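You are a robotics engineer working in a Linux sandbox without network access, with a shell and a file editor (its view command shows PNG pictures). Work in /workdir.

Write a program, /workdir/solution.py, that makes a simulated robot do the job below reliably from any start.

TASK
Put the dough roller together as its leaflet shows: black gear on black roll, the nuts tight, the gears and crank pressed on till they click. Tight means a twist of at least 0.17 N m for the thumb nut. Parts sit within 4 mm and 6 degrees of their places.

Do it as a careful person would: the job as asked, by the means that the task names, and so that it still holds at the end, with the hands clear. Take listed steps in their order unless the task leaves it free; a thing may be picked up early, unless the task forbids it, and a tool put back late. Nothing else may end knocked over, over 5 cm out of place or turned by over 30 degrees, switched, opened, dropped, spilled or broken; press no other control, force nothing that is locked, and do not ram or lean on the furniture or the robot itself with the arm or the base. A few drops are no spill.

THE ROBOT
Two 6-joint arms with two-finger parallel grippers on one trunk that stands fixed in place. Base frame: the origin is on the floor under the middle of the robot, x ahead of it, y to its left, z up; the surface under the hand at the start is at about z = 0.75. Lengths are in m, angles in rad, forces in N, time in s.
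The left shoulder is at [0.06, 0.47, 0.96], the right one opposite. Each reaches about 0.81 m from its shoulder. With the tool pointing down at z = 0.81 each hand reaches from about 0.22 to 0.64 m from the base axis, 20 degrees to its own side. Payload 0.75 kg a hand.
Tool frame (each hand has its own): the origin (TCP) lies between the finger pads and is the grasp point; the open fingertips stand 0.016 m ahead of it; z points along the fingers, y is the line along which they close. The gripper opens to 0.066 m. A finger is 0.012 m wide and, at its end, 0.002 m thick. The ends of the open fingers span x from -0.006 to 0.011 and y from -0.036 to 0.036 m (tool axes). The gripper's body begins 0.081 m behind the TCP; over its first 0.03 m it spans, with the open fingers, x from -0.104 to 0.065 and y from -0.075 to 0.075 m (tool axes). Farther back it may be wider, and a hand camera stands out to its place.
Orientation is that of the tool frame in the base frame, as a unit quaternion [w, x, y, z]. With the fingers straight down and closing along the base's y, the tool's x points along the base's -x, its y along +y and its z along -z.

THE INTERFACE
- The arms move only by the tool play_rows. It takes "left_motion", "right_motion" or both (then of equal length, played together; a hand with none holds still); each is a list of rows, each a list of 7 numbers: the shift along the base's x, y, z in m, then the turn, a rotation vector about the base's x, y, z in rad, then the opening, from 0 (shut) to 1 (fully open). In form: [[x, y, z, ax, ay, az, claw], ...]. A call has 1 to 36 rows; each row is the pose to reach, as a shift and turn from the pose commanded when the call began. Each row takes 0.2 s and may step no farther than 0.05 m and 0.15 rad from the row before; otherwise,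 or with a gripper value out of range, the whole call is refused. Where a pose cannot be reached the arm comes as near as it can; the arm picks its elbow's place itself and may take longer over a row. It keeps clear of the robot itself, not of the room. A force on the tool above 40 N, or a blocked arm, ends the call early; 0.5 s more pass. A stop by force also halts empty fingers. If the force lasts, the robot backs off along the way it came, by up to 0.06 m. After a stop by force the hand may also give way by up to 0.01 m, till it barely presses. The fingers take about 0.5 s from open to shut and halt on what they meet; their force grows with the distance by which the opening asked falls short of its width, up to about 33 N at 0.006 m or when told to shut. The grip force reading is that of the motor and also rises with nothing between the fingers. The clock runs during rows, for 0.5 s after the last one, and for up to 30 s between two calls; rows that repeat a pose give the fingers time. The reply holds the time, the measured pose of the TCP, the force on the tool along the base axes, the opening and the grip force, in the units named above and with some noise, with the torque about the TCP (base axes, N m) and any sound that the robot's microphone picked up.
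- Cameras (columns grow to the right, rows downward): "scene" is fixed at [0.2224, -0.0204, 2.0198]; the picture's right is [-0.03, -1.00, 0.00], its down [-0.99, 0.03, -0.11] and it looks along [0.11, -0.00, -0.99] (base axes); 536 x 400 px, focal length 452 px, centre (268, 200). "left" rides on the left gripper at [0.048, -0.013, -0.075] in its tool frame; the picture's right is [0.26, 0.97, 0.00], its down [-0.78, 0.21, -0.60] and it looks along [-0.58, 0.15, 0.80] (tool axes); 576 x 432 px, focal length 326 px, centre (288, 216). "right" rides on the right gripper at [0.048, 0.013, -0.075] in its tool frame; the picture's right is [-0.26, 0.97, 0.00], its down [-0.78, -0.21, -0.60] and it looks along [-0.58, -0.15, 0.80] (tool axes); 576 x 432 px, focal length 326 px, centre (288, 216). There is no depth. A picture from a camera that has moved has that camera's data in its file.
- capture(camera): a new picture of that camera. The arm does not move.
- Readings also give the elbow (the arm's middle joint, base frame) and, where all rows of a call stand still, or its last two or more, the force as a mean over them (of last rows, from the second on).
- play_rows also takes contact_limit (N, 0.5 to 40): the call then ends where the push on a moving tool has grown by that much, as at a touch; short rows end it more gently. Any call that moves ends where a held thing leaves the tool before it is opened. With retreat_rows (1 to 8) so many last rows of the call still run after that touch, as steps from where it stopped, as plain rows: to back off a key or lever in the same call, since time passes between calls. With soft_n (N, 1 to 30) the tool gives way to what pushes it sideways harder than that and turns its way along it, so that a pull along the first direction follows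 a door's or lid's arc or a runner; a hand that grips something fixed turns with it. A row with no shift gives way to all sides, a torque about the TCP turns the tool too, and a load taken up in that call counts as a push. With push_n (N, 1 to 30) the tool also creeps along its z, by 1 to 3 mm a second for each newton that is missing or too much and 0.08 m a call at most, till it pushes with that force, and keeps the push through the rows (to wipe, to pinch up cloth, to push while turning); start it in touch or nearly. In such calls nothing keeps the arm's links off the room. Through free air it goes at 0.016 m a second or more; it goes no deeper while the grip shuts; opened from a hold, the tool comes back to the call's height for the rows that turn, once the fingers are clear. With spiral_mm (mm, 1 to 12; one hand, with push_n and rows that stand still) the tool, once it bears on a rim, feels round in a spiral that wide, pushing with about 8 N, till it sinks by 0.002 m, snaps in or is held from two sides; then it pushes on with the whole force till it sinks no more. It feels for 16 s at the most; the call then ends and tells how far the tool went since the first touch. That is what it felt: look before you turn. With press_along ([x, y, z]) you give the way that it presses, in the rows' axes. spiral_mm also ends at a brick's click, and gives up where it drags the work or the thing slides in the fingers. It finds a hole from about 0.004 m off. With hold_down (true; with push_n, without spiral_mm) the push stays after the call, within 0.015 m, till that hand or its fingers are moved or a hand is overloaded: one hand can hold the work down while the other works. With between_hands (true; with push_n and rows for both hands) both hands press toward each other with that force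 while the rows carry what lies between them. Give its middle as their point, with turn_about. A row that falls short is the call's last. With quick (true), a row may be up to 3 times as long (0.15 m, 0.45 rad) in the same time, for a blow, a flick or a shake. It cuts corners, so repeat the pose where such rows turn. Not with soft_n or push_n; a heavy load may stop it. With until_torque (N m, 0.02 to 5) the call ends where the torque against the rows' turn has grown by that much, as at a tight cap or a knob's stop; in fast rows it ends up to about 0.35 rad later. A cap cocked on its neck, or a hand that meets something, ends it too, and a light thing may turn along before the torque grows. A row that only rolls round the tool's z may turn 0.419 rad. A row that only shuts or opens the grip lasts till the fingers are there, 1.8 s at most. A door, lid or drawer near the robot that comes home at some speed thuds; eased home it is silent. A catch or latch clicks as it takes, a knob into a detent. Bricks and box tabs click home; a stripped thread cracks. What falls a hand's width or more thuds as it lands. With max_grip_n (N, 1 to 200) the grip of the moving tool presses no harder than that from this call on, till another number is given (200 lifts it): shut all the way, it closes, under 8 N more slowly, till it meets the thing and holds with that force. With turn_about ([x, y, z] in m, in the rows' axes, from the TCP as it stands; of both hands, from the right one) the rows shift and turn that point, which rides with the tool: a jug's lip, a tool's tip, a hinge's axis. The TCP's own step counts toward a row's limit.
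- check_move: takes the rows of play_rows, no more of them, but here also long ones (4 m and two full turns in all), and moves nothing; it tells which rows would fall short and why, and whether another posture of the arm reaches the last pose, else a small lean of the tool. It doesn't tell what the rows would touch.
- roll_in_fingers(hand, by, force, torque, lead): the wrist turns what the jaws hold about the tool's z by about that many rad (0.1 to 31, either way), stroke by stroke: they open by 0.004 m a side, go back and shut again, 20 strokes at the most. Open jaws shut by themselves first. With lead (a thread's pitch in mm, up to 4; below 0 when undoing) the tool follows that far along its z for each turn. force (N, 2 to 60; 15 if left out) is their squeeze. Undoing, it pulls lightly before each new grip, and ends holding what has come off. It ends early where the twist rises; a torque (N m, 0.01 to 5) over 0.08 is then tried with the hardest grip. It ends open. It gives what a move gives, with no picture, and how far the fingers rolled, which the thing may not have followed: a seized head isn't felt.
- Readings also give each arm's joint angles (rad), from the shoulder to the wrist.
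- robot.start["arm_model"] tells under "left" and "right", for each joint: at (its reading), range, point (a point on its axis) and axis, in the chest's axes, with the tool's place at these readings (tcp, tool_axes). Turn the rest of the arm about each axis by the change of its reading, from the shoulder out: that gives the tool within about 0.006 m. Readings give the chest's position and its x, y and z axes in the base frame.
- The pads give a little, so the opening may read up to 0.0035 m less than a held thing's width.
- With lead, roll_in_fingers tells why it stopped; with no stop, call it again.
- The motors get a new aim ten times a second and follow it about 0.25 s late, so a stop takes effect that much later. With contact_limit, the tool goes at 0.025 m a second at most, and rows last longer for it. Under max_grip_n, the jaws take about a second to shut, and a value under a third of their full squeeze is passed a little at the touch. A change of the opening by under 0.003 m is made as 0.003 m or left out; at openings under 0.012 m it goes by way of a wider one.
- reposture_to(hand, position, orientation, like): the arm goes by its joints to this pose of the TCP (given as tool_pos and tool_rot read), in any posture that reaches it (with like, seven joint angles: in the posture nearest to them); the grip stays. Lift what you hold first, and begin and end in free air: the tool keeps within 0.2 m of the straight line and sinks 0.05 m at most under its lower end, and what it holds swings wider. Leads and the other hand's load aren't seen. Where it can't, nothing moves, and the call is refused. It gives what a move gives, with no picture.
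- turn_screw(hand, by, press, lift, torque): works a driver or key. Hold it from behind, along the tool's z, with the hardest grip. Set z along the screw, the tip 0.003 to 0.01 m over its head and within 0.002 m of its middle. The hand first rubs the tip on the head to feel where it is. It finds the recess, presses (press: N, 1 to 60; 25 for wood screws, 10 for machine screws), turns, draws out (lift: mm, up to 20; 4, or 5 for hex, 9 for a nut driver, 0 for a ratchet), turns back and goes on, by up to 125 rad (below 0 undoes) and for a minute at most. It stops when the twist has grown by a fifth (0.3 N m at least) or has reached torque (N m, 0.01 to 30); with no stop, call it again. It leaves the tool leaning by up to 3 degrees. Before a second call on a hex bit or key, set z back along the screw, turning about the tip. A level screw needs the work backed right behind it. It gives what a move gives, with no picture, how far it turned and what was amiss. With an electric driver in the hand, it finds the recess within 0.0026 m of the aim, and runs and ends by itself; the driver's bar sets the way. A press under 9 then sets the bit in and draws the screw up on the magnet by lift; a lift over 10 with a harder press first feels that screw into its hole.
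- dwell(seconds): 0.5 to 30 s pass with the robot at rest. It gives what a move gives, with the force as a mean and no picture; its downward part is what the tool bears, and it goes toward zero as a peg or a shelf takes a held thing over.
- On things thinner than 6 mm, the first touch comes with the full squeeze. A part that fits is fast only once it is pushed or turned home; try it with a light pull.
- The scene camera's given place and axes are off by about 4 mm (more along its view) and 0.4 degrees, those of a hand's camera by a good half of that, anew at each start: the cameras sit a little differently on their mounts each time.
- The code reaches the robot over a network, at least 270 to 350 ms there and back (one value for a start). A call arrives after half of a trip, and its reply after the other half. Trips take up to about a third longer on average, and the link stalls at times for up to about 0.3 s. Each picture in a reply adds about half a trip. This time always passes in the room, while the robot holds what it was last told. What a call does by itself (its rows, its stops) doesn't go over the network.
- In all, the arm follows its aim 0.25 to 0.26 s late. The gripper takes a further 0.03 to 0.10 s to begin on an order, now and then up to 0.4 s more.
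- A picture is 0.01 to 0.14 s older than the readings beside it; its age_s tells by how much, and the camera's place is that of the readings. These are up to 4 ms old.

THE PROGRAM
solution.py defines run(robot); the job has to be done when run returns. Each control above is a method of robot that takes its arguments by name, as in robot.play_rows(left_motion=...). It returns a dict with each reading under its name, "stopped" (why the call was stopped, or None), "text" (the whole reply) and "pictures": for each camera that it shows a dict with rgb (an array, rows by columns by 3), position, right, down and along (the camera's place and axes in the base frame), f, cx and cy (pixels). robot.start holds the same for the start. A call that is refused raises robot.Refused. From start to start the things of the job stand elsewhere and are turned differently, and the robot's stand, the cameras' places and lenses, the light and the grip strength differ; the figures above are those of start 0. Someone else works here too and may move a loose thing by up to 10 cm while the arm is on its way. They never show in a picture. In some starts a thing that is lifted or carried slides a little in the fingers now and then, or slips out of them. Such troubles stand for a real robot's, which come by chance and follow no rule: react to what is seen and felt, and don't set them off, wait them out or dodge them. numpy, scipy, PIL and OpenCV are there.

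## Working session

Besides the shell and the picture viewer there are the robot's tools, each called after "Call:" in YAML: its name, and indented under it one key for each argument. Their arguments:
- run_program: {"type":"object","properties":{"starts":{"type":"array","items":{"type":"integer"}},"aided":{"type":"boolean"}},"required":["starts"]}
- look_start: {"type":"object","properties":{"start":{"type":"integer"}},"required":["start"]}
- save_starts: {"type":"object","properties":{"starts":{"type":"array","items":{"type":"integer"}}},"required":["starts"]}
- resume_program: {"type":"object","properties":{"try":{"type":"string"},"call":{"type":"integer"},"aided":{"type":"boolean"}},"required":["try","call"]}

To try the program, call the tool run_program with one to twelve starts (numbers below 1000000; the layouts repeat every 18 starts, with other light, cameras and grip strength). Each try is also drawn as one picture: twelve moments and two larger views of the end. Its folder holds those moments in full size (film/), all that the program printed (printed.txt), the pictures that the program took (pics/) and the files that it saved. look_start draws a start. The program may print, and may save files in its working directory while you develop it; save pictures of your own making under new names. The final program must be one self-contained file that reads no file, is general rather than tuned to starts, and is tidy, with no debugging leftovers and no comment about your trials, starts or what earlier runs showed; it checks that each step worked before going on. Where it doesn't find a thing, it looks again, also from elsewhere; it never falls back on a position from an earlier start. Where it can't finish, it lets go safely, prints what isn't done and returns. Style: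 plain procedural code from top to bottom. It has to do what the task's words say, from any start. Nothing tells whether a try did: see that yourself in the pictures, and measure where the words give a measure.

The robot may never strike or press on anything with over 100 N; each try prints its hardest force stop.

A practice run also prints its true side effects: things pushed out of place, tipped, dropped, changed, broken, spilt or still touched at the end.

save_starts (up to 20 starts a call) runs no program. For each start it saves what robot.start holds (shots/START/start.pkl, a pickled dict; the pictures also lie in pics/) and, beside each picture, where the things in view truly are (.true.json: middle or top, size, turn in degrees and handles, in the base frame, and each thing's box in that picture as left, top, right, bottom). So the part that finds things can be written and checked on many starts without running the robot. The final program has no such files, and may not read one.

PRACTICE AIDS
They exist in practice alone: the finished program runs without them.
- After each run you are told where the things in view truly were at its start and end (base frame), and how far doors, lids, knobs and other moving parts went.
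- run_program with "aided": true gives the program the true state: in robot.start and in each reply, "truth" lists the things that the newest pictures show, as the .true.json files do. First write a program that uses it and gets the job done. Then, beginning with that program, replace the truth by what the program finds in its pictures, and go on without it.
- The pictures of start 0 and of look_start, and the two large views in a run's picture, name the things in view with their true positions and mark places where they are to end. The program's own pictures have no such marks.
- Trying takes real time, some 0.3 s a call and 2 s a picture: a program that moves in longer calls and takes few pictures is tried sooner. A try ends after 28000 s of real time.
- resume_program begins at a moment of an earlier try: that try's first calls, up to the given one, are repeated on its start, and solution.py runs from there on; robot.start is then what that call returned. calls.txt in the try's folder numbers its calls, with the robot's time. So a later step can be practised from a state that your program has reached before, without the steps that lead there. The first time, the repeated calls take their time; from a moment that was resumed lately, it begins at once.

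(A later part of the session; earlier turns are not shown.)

```bash
cd /workdir && ls -la . src dev && wc -l src/*.py
```

```text
.:
total 156
drwxr-xr-x  9 agent agent  4096 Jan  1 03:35 .
drwxr-xr-x 22 root  root   4096 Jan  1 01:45 ..
drwxr-xr-x  2 agent agent  4096 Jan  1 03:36 __pycache__
-rwxr-xr-x  1 agent agent   226 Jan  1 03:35 build.sh
drwxr-xr-x  2 agent agent  4096 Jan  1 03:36 dev
-rw-r--r--  1 agent agent   720 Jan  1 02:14 list_truth.py
-rw-r--r--  1 agent agent   498 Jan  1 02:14 list_truth2.py
drwxr-xr-x  2 agent agent  4096 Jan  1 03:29 pics
drwxr-xr-x 23 agent agent  4096 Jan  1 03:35 runs
drwxr-xr-x 20 agent agent  4096 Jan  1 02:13 shots
-rw-r--r--  1 agent agent 73703 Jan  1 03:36 solution.py
drwxr-xr-x  2 agent agent  4096 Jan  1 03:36 src
drwxr-xr-x  3 agent agent  4096 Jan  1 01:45 start0
-rw-r--r--  1 agent agent 26427 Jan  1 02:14 truth.txt

dev:
total 324
drwxr-xr-x 2 agent agent 4096 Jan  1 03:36 .
drwxr-xr-x 9 agent agent 4096 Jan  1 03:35 ..
-rw-r--r-- 1 agent agent 5370 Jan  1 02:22 base0.py
-rw-r--r-- 1 agent agent 3056 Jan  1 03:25 boards.pkl
-rw-r--r-- 1 agent agent 1360 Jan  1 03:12 c1.py
-rw-r--r-- 1 agent agent 1145 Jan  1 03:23 cal0.pkl
-rw-r--r-- 1 agent agent 1145 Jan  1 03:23 cal1.pkl
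-rw-r--r-- 1 agent agent 1145 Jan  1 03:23 cal2.pkl
-rw-r--r-- 1 agent agent 1145 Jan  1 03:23 cal3.pkl
-rw-r--r-- 1 agent agent 1145 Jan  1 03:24 cal4.pkl
-rw-r--r-- 1 agent agent 1145 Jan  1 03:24 cal5.pkl
-rw-r--r-- 1 agent agent 1145 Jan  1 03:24 cal6.pkl
-rw-r--r-- 1 agent agent 1145 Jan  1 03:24 cal7.pkl
-rw-r--r-- 1 agent agent 1145 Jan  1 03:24 cal8.pkl
-rw-r--r-- 1 agent agent 3090 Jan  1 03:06 e1.py
-rw-r--r-- 1 agent agent 5714 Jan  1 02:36 f1.pkl
-rw-r--r-- 1 agent agent  910 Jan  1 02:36 f1.py
-rw-r--r-- 1 agent agent  668 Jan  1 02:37 f2.py
-rw-r--r-- 1 agent agent 7038 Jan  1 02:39 f3.pkl
-rw-r--r-- 1 agent agent 2115 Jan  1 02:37 f3.py
-rw-r--r-- 1 agent agent  837 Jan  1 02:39 f4.py
-rw-r--r-- 1 agent agent 7053 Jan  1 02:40 f5.pkl
-rw-r--r-- 1 agent agent 2245 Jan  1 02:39 f5.py
-rw-r--r-- 1 agent agent  514 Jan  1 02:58 g1.py
-rw-r--r-- 1 agent agent  534 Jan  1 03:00 g2.py
-rw-r--r-- 1 agent agent  749 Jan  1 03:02 g3.py
-rw-r--r-- 1 agent agent 1316 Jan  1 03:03 g4.py
-rw-r--r-- 1 agent agent 1299 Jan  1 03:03 g5.py
-rw-r--r-- 1 agent agent 2330 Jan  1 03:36 hooks.py
-rw-r--r-- 1 agent agent  867 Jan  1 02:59 j1.py
-rw-r--r-- 1 agent agent  882 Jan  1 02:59 j2.py
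-rw-r--r-- 1 agent agent  411 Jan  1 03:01 j3.py
-rw-r--r-- 1 agent agent  807 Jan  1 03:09 j4.py
-rw-r--r-- 1 agent agent 1441 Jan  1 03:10 j5.py
-rw-r--r-- 1 agent agent 1325 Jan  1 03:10 j6.py
-rw-r--r-- 1 agent agent 1202 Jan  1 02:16 k0.py
-rw-r--r-- 1 agent agent 1185 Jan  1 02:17 k1.py
-rw-r--r-- 1 agent agent 2024 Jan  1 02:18 k2.py
-rw-r--r-- 1 agent agent 1739 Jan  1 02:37 kin.py
-rw-r--r-- 1 agent agent 1046 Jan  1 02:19 leaf.py
-rw-r--r-- 1 agent agent 1119 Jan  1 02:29 lg.py
-rw-r--r-- 1 agent agent 2794 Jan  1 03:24 lib.py
-rw-r--r-- 1 agent agent 7674 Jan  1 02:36 mfit.py
-rw-r--r-- 1 agent agent 4563 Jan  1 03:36 mock.py
-rw-r--r-- 1 agent agent  930 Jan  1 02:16 mont.py
-rw-r--r-- 1 agent agent 1570 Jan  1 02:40 p0.py
-rw-r--r-- 1 agent agent 1065 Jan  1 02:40 p1.py
-rw-r--r-- 1 agent agent  968 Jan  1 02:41 p2.py
-rw-r--r-- 1 agent agent 1406 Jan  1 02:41 p3.py
-rw-r--r-- 1 agent agent  561 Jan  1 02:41 p4.py
-rw-r--r-- 1 agent agent 1243 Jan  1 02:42 p5.py
-rw-r--r-- 1 agent agent 1813 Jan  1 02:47 p6.py
-rw-r--r-- 1 agent agent 1722 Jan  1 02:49 p7.pkl
-rw-r--r-- 1 agent agent 2098 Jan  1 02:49 p7.py
-rw-r--r-- 1 agent agent 2335 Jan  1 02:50 p8.py
-rw-r--r-- 1 agent agent  892 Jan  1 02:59 plot.py
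-rw-r--r-- 1 agent agent  686 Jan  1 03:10 s1.py
-rw-r--r-- 1 agent agent 1627 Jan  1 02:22 sv.py
-rw-r--r-- 1 agent agent  824 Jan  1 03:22 t1.py
-rw-r--r-- 1 agent agent 1375 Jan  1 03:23 t2.py
-rw-r--r-- 1 agent agent  171 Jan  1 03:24 t3.py
-rw-r--r-- 1 agent agent 1082 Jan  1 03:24 t4.py
-rw-r--r-- 1 agent agent 1432 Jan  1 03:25 t5.py
-rw-r--r-- 1 agent agent 1867 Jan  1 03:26 t6.py
-rw-r--r-- 1 agent agent 2789 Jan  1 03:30 t7.py
-rw-r--r-- 1 agent agent 3689 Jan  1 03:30 things0.pkl
-rw-r--r-- 1 agent agent 3689 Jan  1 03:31 things1.pkl
-rw-r--r-- 1 agent agent 3689 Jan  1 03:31 things2.pkl
-rw-r--r-- 1 agent agent 3689 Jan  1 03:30 things3.pkl
-rw-r--r-- 1 agent agent 3689 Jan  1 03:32 things4.pkl
-rw-r--r-- 1 agent agent 3689 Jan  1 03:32 things5.pkl
-rw-r--r-- 1 agent agent 3689 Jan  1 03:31 things6.pkl
-rw-r--r-- 1 agent agent 3689 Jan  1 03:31 things7.pkl
-rw-r--r-- 1 agent agent 3689 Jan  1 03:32 things8.pkl
-rw-r--r-- 1 agent agent 1196 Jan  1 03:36 x1.py

src:
total 96
drwxr-xr-x 2 agent agent  4096 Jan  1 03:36 .
drwxr-xr-x 9 agent agent  4096 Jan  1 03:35 ..
-rw-r--r-- 1 agent agent  7864 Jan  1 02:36 10_geom.py
-rw-r--r-- 1 agent agent  6067 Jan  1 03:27 20_parts.py
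-rw-r--r-- 1 agent agent  5393 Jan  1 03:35 30_kinematics.py
-rw-r--r-- 1 agent agent 18156 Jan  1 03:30 40_vision.py
-rw-r--r-- 1 agent agent  4704 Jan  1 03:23 45_calibration.py
-rw-r--r-- 1 agent agent 10126 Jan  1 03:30 50_finding.py
-rw-r--r-- 1 agent agent  6492 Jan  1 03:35 55_clearance.py
-rw-r--r-- 1 agent agent  6758 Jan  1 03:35 60_moving.py
-rw-r--r-- 1 agent agent  4617 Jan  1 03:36 65_survey.py
  180 src/10_geom.py
   94 src/20_parts.py
  119 src/30_kinematics.py
  331 src/40_vision.py
   79 src/45_calibration.py
  196 src/50_finding.py
  118 src/55_clearance.py
  163 src/60_moving.py
   98 src/65_survey.py
 1378 total
```

```bash
cd /workdir && cat src/00*.py src/10_geom.py src/20_parts.py
```

```text
import numpy as np
import cv2
from scipy.spatial.transform import Rotation

MM = 0.001
EX, EY, EZ = np.eye(3)


# ---------------------------------------------------------------- poses (4 x 4 matrices)

def turn(vector):
    return cv2.Rodrigues(np.array(vector, float))[0]


def turn_vector(R):
    return Rotation.from_matrix(R).as_rotvec()


def pose(p=(0, 0, 0), R=np.eye(3)):
    T = np.eye(4)
    T[:3, :3], T[:3, 3] = R, p
    return T


def inv(T):
    return pose(-T[:3, :3].T @ T[:3, 3], T[:3, :3].T)


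def apply(T, points):
    return np.asarray(points) @ T[:3, :3].T + T[:3, 3]


def shifted(T, shift):
    return pose(T[:3, 3] + shift, T[:3, :3])


def nudged(T, step, about=None):
    """T shifted by step[:3] and turned by step[3:] (base axes) about a point, by default its origin."""
    about = T[:3, 3] if about is None else about
    R = turn(step[3:])
    return pose(about + step[:3] + R @ (T[:3, 3] - about), R @ T[:3, :3])


def difference(A, B):
    """The step that nudges B into A."""
    return np.r_[A[:3, 3] - B[:3, 3], turn_vector(A[:3, :3] @ B[:3, :3].T)]


def norm(v):
    return np.linalg.norm(v, axis=-1)


def unit(v):
    v = np.asarray(v, float)
    return v / np.maximum(norm(v), 1e-12)[..., None]


# ---------------------------------------------------------------- shapes: unions of convex solids, drawn in mm

def prism(axis, outline, start, end, end_outline=None):
    """A convex outline, given in the two other coordinates, drawn out along an axis."""
    ends = (outline, start), (outline if end_outline is None else end_outline, end)
    return np.array([np.insert(np.array(o, float), axis, level, axis=1) for o, level in ends]) * MM


def box(x0, x1, y0, y1, z0, z1):
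    return prism(2, [(x0, y0), (x1, y0), (x1, y1), (x0, y1)], z0, z1)


def circle(radius, centre=(0, 0), sides=24):
    a = (np.arange(sides) + 0.5) * 2 * np.pi / sides
    return np.c_[np.cos(a), np.sin(a)] * radius * (1 + (np.pi / sides) ** 2 / 3) + centre


def rod(axis, radius, start, end, centre=(0, 0), end_radius=None, sides=24):
    return prism(axis, circle(radius, centre, sides), start, end, circle(end_radius or radius, centre, sides))


def sheet(x0, x1, a, b, thickness):
    """A flat sheet along x whose middle line runs from a to b (y, z)."""
    a, b = np.array(a, float), np.array(b, float)
    n = unit([a[1] - b[1], b[0] - a[0]]) * thickness / 2
    return prism(0, [a - n, b - n, b + n, a + n], x0, x1)


def mirrored(solids, *axes):
    for axis in axes:
        solids = solids + [s * (1 - 2 * np.eye(3)[axis]) for s in solids]
    return solids


def faces_of(solid):
    """Outward planes (normal, offset) of a solid: its sides, then its two ends."""
    A, B = solid
    normals = np.cross(np.roll(A, -1, 0) - A + np.roll(B, -1, 0) - B, B - A)
    ends = [np.cross(E - E.mean(0), np.roll(E, -1, 0) - E.mean(0)).sum(0) for E in solid]
    normals, points = unit(np.vstack([normals * 1e6, np.array(ends) * 1e6])), np.vstack([A, A[0], B[0]])
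    normals *= np.sign(np.sum(normals * (points - solid.mean((0, 1))), 1))[:, None]
    return np.c_[normals, np.sum(normals * points, 1)]


def depth_outside(shape, points):
    """About how far points (in the shape's own axes) lie outside it; negative inside."""
    heights = points @ shape['planes'][:, :3].T - shape['planes'][:, 3]
    return np.maximum.reduceat(heights, shape['starts'], axis=1).min(1)


def make_shape(solids, spacing, holes=(), colours='steel'):
    """Planes, visible edge samples and surface samples of a union of solids.

    holes are (axis, radius, level, centre, facing): round openings that only show as outlines."""
    faces = [faces_of(s) for s in solids]
    colours = [colours] * len(solids) if isinstance(colours, str) else colours
    shape = dict(solids=solids, planes=np.vstack(faces), starts=np.cumsum([0] + [len(f) for f in faces[:-1]]))
    edges, skin = [], []
    for index, (solid, planes) in enumerate(zip(solids, faces)):
        n, corners = solid.shape[1], solid.reshape(-1, 3)
        for i in range(n):
            j = (i + 1) % n
            for a, b, f, g in ((i, j, i, n), (n + i, n + j, i, n + 1), (j, n + j, i, j)):
                length = norm(corners[b] - corners[a]) / (spacing * MM)
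                count = int(length + (i * 0.618) % 1)
                for t in (np.arange(count) + 0.5) / max(count, 1):
                    edges.append(np.r_[corners[a] + t * (corners[b] - corners[a]), unit(corners[b] - corners[a]),
                                       planes[f, :3], planes[g, :3], index, a, b, t])
            skin += [np.r_[p, planes[i, :3], index] for p in spread(corners[[i, j, n + j, n + i]], spacing)]
        for end in (0, 1):
            skin += [np.r_[p, planes[n + end, :3], index] for p in spread(solid[end], spacing)]
    edges, skin = np.array(edges), np.array(skin)
    u = edges[:, 6:9]
    v = np.cross(edges[:, 3:6], u)
    around = [edges[:, :3] + 0.3 * MM * (np.cos(a) * u + np.sin(a) * v) for a in (np.arange(24) + 0.3) * np.pi / 12]
    filled = np.sum([depth_outside(shape, p) < 0 for p in around], 0)
    smooth = np.sum(edges[:, 6:9] * edges[:, 9:12], 1) > 0.85
    keep = np.where(smooth, filled <= 12, (filled != 12) & (filled < 23))
    edges = np.c_[edges, np.where(smooth, 0, np.where(filled < 12, 1, 2))][keep]
    for axis, radius, level, centre, facing in holes:
        rim = rod(axis, radius, level, level, centre, sides=max(10, int(9 * radius / spacing)))[0]
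        for p, t in zip(rim, unit(np.roll(rim, -1, 0) - np.roll(rim, 1, 0))):
            edges = np.vstack([edges, np.r_[p, t, np.tile(np.eye(3)[axis] * facing, 2), -1, 0, 0, 0, 1]])
    skin = skin[depth_outside(shape, skin[:, :3] + 0.2 * MM * skin[:, 3:6]) > 0]
    corners = np.vstack([s.reshape(-1, 3) for s in solids])
    shape.update(edge=edges[:, :3], tangent=edges[:, 3:6], sides=edges[:, 6:12].reshape(-1, 2, 3), kind=edges[:, 16],
                 source=edges[:, 12:16], skin=skin[:, :3], normal=skin[:, 3:6], corners=corners,
                 colour=np.array(colours)[skin[:, 6].astype(int)], middle=(corners.min(0) + corners.max(0)) / 2)
    shape['radius'] = norm(corners - shape['middle']).max()
    return shape


def spread(polygon, spacing):
    """Evenly spread points in a convex polygon."""
    a, b, c = polygon[0], polygon[1:-1], polygon[2:]
    areas = np.cumsum(norm(np.cross(b - a, c - a))) / 2
    count = int(areas[-1] / (1.5 * spacing * MM) ** 2 + (polygon.sum() * 7919) % 1)
    k = np.arange(count) + 0.5
    share = k / max(count, 1) * areas[-1]
    which = np.searchsorted(areas, share)
    before = np.r_[0, areas][which]
    r, s = np.sqrt((k * 0.618034) % 1)[:, None], ((share - before) / (areas[which] - before + 1e-15))[:, None]
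    return a + r * ((1 - s) * b[which] + s * c[which] - a)


def hidden(shape, points, eye):
    """Whether the shape stands between each point and the eye (all in the shape's own axes)."""
    normals = shape['planes'][:, :3].T.astype(np.float32)
    rays = (eye - points).astype(np.float32) @ normals
    room = shape['planes'][:, 3].astype(np.float32) - 0.2 * MM - points.astype(np.float32) @ normals
    t = room / np.where(np.abs(rays) < 1e-9, 1e-9, rays)
    enter = np.maximum.reduceat(np.where(rays < -1e-9, t, 0), shape['starts'], axis=1)
    leave = np.minimum.reduceat(np.where(rays >= -1e-9, t, 1), shape['starts'], axis=1)
    return (np.maximum(enter, 0) < np.minimum(leave, 1)).any(1)


def visible_edges(shape, eye):
    """Indices of the edge samples seen from the eye, and which of them lie on an outline."""
    facing = np.einsum('nkj,nj->nk', shape['sides'], unit(eye - shape['edge'])) > 0
    outline = (facing[:, 0] != facing[:, 1]) & (shape['kind'] < 2)
    index = np.flatnonzero(outline | ((shape['kind'] > 0) & facing.any(1)))
    index = index[~hidden(shape, shape['edge'][index], eye)]
    return index, outline[index]


# ---------------------------------------------------------------- what the things look like
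# All parts are drawn in the frame's axes: x along the rolls toward the gears, y toward the idler roll, z up.

TABLE_Z = 0.75
BOARD_Z = 0.758
KINDS = {}
TABLE = dict(near=0.2, right=-0.56, depth=0.8, length=1.2)


def define(name, solids, colours, spacing, holes=(), rests=(EZ,), tilts=(), yaw_step=10, round_about=None, twofold=False):
    """rests: which way is up when the thing lies still; tilts: by how many degrees it may lean from there."""
    KINDS[name] = dict(make_shape(solids, spacing, holes, colours), name=name, rests=unit(rests), tilts=tilts,
                       yaw_step=yaw_step, round_about=round_about, twofold=twofold, probes={},
                       tint=colours if isinstance(colours, str) else colours[0])


def define_frame():
    teal = [box(-125, 125, -75, 75, 0.5, 11.5), box(116.2, 119.3, -30, 30, 12, 18),
            prism(0, [(-35, 12), (35, 12), (35, 19), (32.4, 26), (-32.4, 26), (-35, 19)], 86.7, 111)]
    teal += mirrored([box(62.2, 78, -55, 55, 12, 66), box(49, 52.6, -50, 50, 12, 16)], 0)
    teal += mirrored([box(-40, 40, 63.4, 67, 12, 15), box(-108, -78, 34, 39, 12, 24)], 1)
    teal += mirrored([prism(0, [(30.2, 66), (55, 66), (55, 92), (31.9, 92), (30.2, 90.3)], 62.2, 78),
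                      box(56, 62.2, 40.2, 52.1, 56.4, 86), box(49.3, 56, 43.7, 48.5, 56.4, 60.5),
                      prism(0, [(40.2, 56.4), (43.7, 56.4), (43.7, 85), (41.7, 88), (40.2, 88)], 49.3, 56),
                      prism(0, [(52.1, 56.4), (48.5, 56.4), (48.5, 85), (50.6, 88), (52.1, 88)], 49.3, 56)], 0, 1)
    studs = mirrored([rod(2, 3, 92, 113.7, (70.1, 44.1), sides=12)], 0, 1)
    define('frame', teal + studs, ['teal'] * len(teal) + ['steel'] * 4, 3.5, yaw_step=4)


def define_parts():
    ring = np.array([(47, -58.8), (47, 58.8), (43.8, 62), (-43.8, 62), (-47, 58.8), (-47, -58.8), (-43.8, -62), (43.8, -62)])
    inner = ring * (45.6 / 47, 60.6 / 62)
    walls = [prism(2, [ring[i - 1], ring[i], inner[i], inner[i - 1]], 1.4, 18) for i in range(8)]
    define('tray', [prism(2, ring, 0, 1.4)] + walls, 'steel', 3, tilts=(8, 16), yaw_step=6, twofold=True)

    lugs = [prism(0, [(-10.1, 13), (10.1, 13), (10.1, 24.7), (8.8, 26), (-8.8, 26), (-10.1, 24.7)], -11.5, 11.5)]
    lugs += mirrored([prism(0, [(21, 13), (29.6, 13), (29.6, 26), (22.3, 26), (21, 24.7)], -11.5, 11.5)], 1)
    define('block', [box(-11.5, 11.5, -29.6, 29.6, 0, 13)] + lugs + mirrored([box(8.6, 11.5, 29.6, 35, 0, 26)], 0, 1),
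           'yellow', 1.5, rests=(EZ, EX, -EZ), tilts=(13, 26), twofold=True)

    for name, colour, end in (('drive roll', 'steel', 137.5), ('idler roll', 'black', 109.5)):
        define(name, [rod(0, 15, -56, 56), rod(0, 5, -81.7, end - 1.3), rod(0, 7.3, 84.5, 87), rod(0, 5, end - 1.3, end, end_radius=3.7),
                      rod(0, 5, -81.7, -83, end_radius=3.7)], [colour] + ['steel'] * 4, 2.5, tilts=(8,), yaw_step=4, round_about=EX)

    define('bar', [box(-8, 8, -55, 55, 0, 8), box(-6, 6, -20, 20, 8, 20)], 'teal', 1.5, rests=(EZ, EX, -EZ), tilts=(10, 20),
           holes=[(2, 3.5, z, (0, y), facing) for y in (-44.1, 44.1) for z, facing in ((0, -1), (8, 1))], yaw_step=7.5, twofold=True)

    define('nut', [rod(2, 11.9, 5, 17, sides=8), rod(2, 8, 0, 5)], 'black', 1, holes=[(2, 3.3, 17, (0, 0), 1), (2, 3.3, 0, (0, 0), -1)],
           rests=(EZ, EX, -EZ), tilts=(20, 40), yaw_step=15, round_about=EZ)

    for colour in ('white', 'black'):
        define(colour + ' gear', [rod(0, 16.8, 0, 12), rod(0, 9, 12, 24)], colour, 1.2, rests=(EZ, EX, -EX), tilts=(20,),
               holes=[(0, 5.2, 24, (0, 0), 1), (0, 5.2, 0, (0, 0), -1)], round_about=EX)

    cover = [box(-15.7, 15.7, -39, 39, 94, 96.5), box(-9, 11, -5.7, 5.7, 96.5, 113), box(13.2, 15.7, -36.5, -23.3, 0, 94),
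             box(13.2, 15.7, -8.2, 36.5, 0, 94), box(13.2, 15.7, -23.3, -8.2, 79.5, 94)]
    define('cover', cover + mirrored([box(-15.7, 15.7, 36.5, 39, 0, 94)], 1), 'red', 2.5, rests=(EZ, EX, -EX, EY, -EY), tilts=(12,))

    define('crank', [rod(0, 9.6, 10.5, 54, (0, -52)), rod(0, 9.9, 0, 20.5), box(5, 9.5, -7, 7, -58, 0)], ['black', 'steel', 'steel'], 1.5,
           holes=[(0, 5.2, 20.5, (0, 0), 1), (0, 5.2, 0, (0, 0), -1)], rests=(EY, -EY), tilts=(12, 24))

    plate = [box(-55, 55, -1.9, 1.9, 0, 28.6)]
    define('guard', plate + [box(-50, 50, -1.9, 1.9, 28.6, 52), box(-50, 50, -1.9, 26, 52, 56)], 'yellow', 2.5,
           rests=((0, -52, 24), EY, -EZ, EZ), tilts=(12, 24))

    slope = [(-25.2, 42.7), (31.3, 72.2)]
    rails = mirrored([prism(0, slope + [(31.3, 86.4), (-25.2, 56.9)], 50.2, 52.7)], 0)
    define('chute', plate + [box(-50, 50, -1.8, 1.8, 28.6, 56.5), prism(0, slope + [(31.3, 75.2), (-25.2, 45.7)], -50.2, 50.2)] + rails,
           'steel', 2.5, rests=((0, -72.2, 29.5), (0, 42.7, 23.4), (0, 29.5, -56.5), EZ), tilts=(12, 24))


def define_surroundings():
    racks = [box(x - 9, x + 9, y0, y1, 8, 31.6) for x in (-46.3, 45.7) for y0, y1 in ((10.7, 32.7), (37.7, 117.7), (122.7, 145.2))]
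    racks += [box(x - 5.1, x + 5.1, y0, y1, 8, top) for x in (-97.2, 44.5) for y0, y1, top in
              ((-144.3, -131.5, 33.6), (-131.5, -119.7, 23.5), (-119.7, -69.5, 33.6), (-69.5, -57.7, 23.5), (-57.7, -44.9, 33.6))]
    define('rack board', [box(-118.6, 118.6, -159, 159, 0, 8)] + racks, 'wood', 4, yaw_step=2)
    cradles = [box(x, x + 12, y, y + 4, 8, 20) for x in (69, 129) for y in (-27, 13)]
    define('gear board', [box(-169.2, 169.2, -164.1, 164.1, 0, 8)] + cradles, 'wood', 5, yaw_step=2)
    define('leaflet', [prism(0, [(0, 0), (175, 0), (151, 264.5)], -211.7, 211.7)], 'white', 8, yaw_step=2)


def define_fingers():
    def section(x0, x1, y0, y1):
        return [(x0, y0), (x1, y0), (x1, y1), (x0, y1)]
    tip, waist, root = section(-1.7, 8.1, 0, 1.64), section(-20.9, 16.9, 5.4, 24.3), section(-32, 28, 6, 30)
    define('finger', [prism(2, waist, -30, 16.6, tip), prism(2, root, -58, -30, waist)], 'black', 1.5)


define_frame()
define_parts()
define_surroundings()
define_fingers()cat: 'src/00*.py': No such file or directory
```

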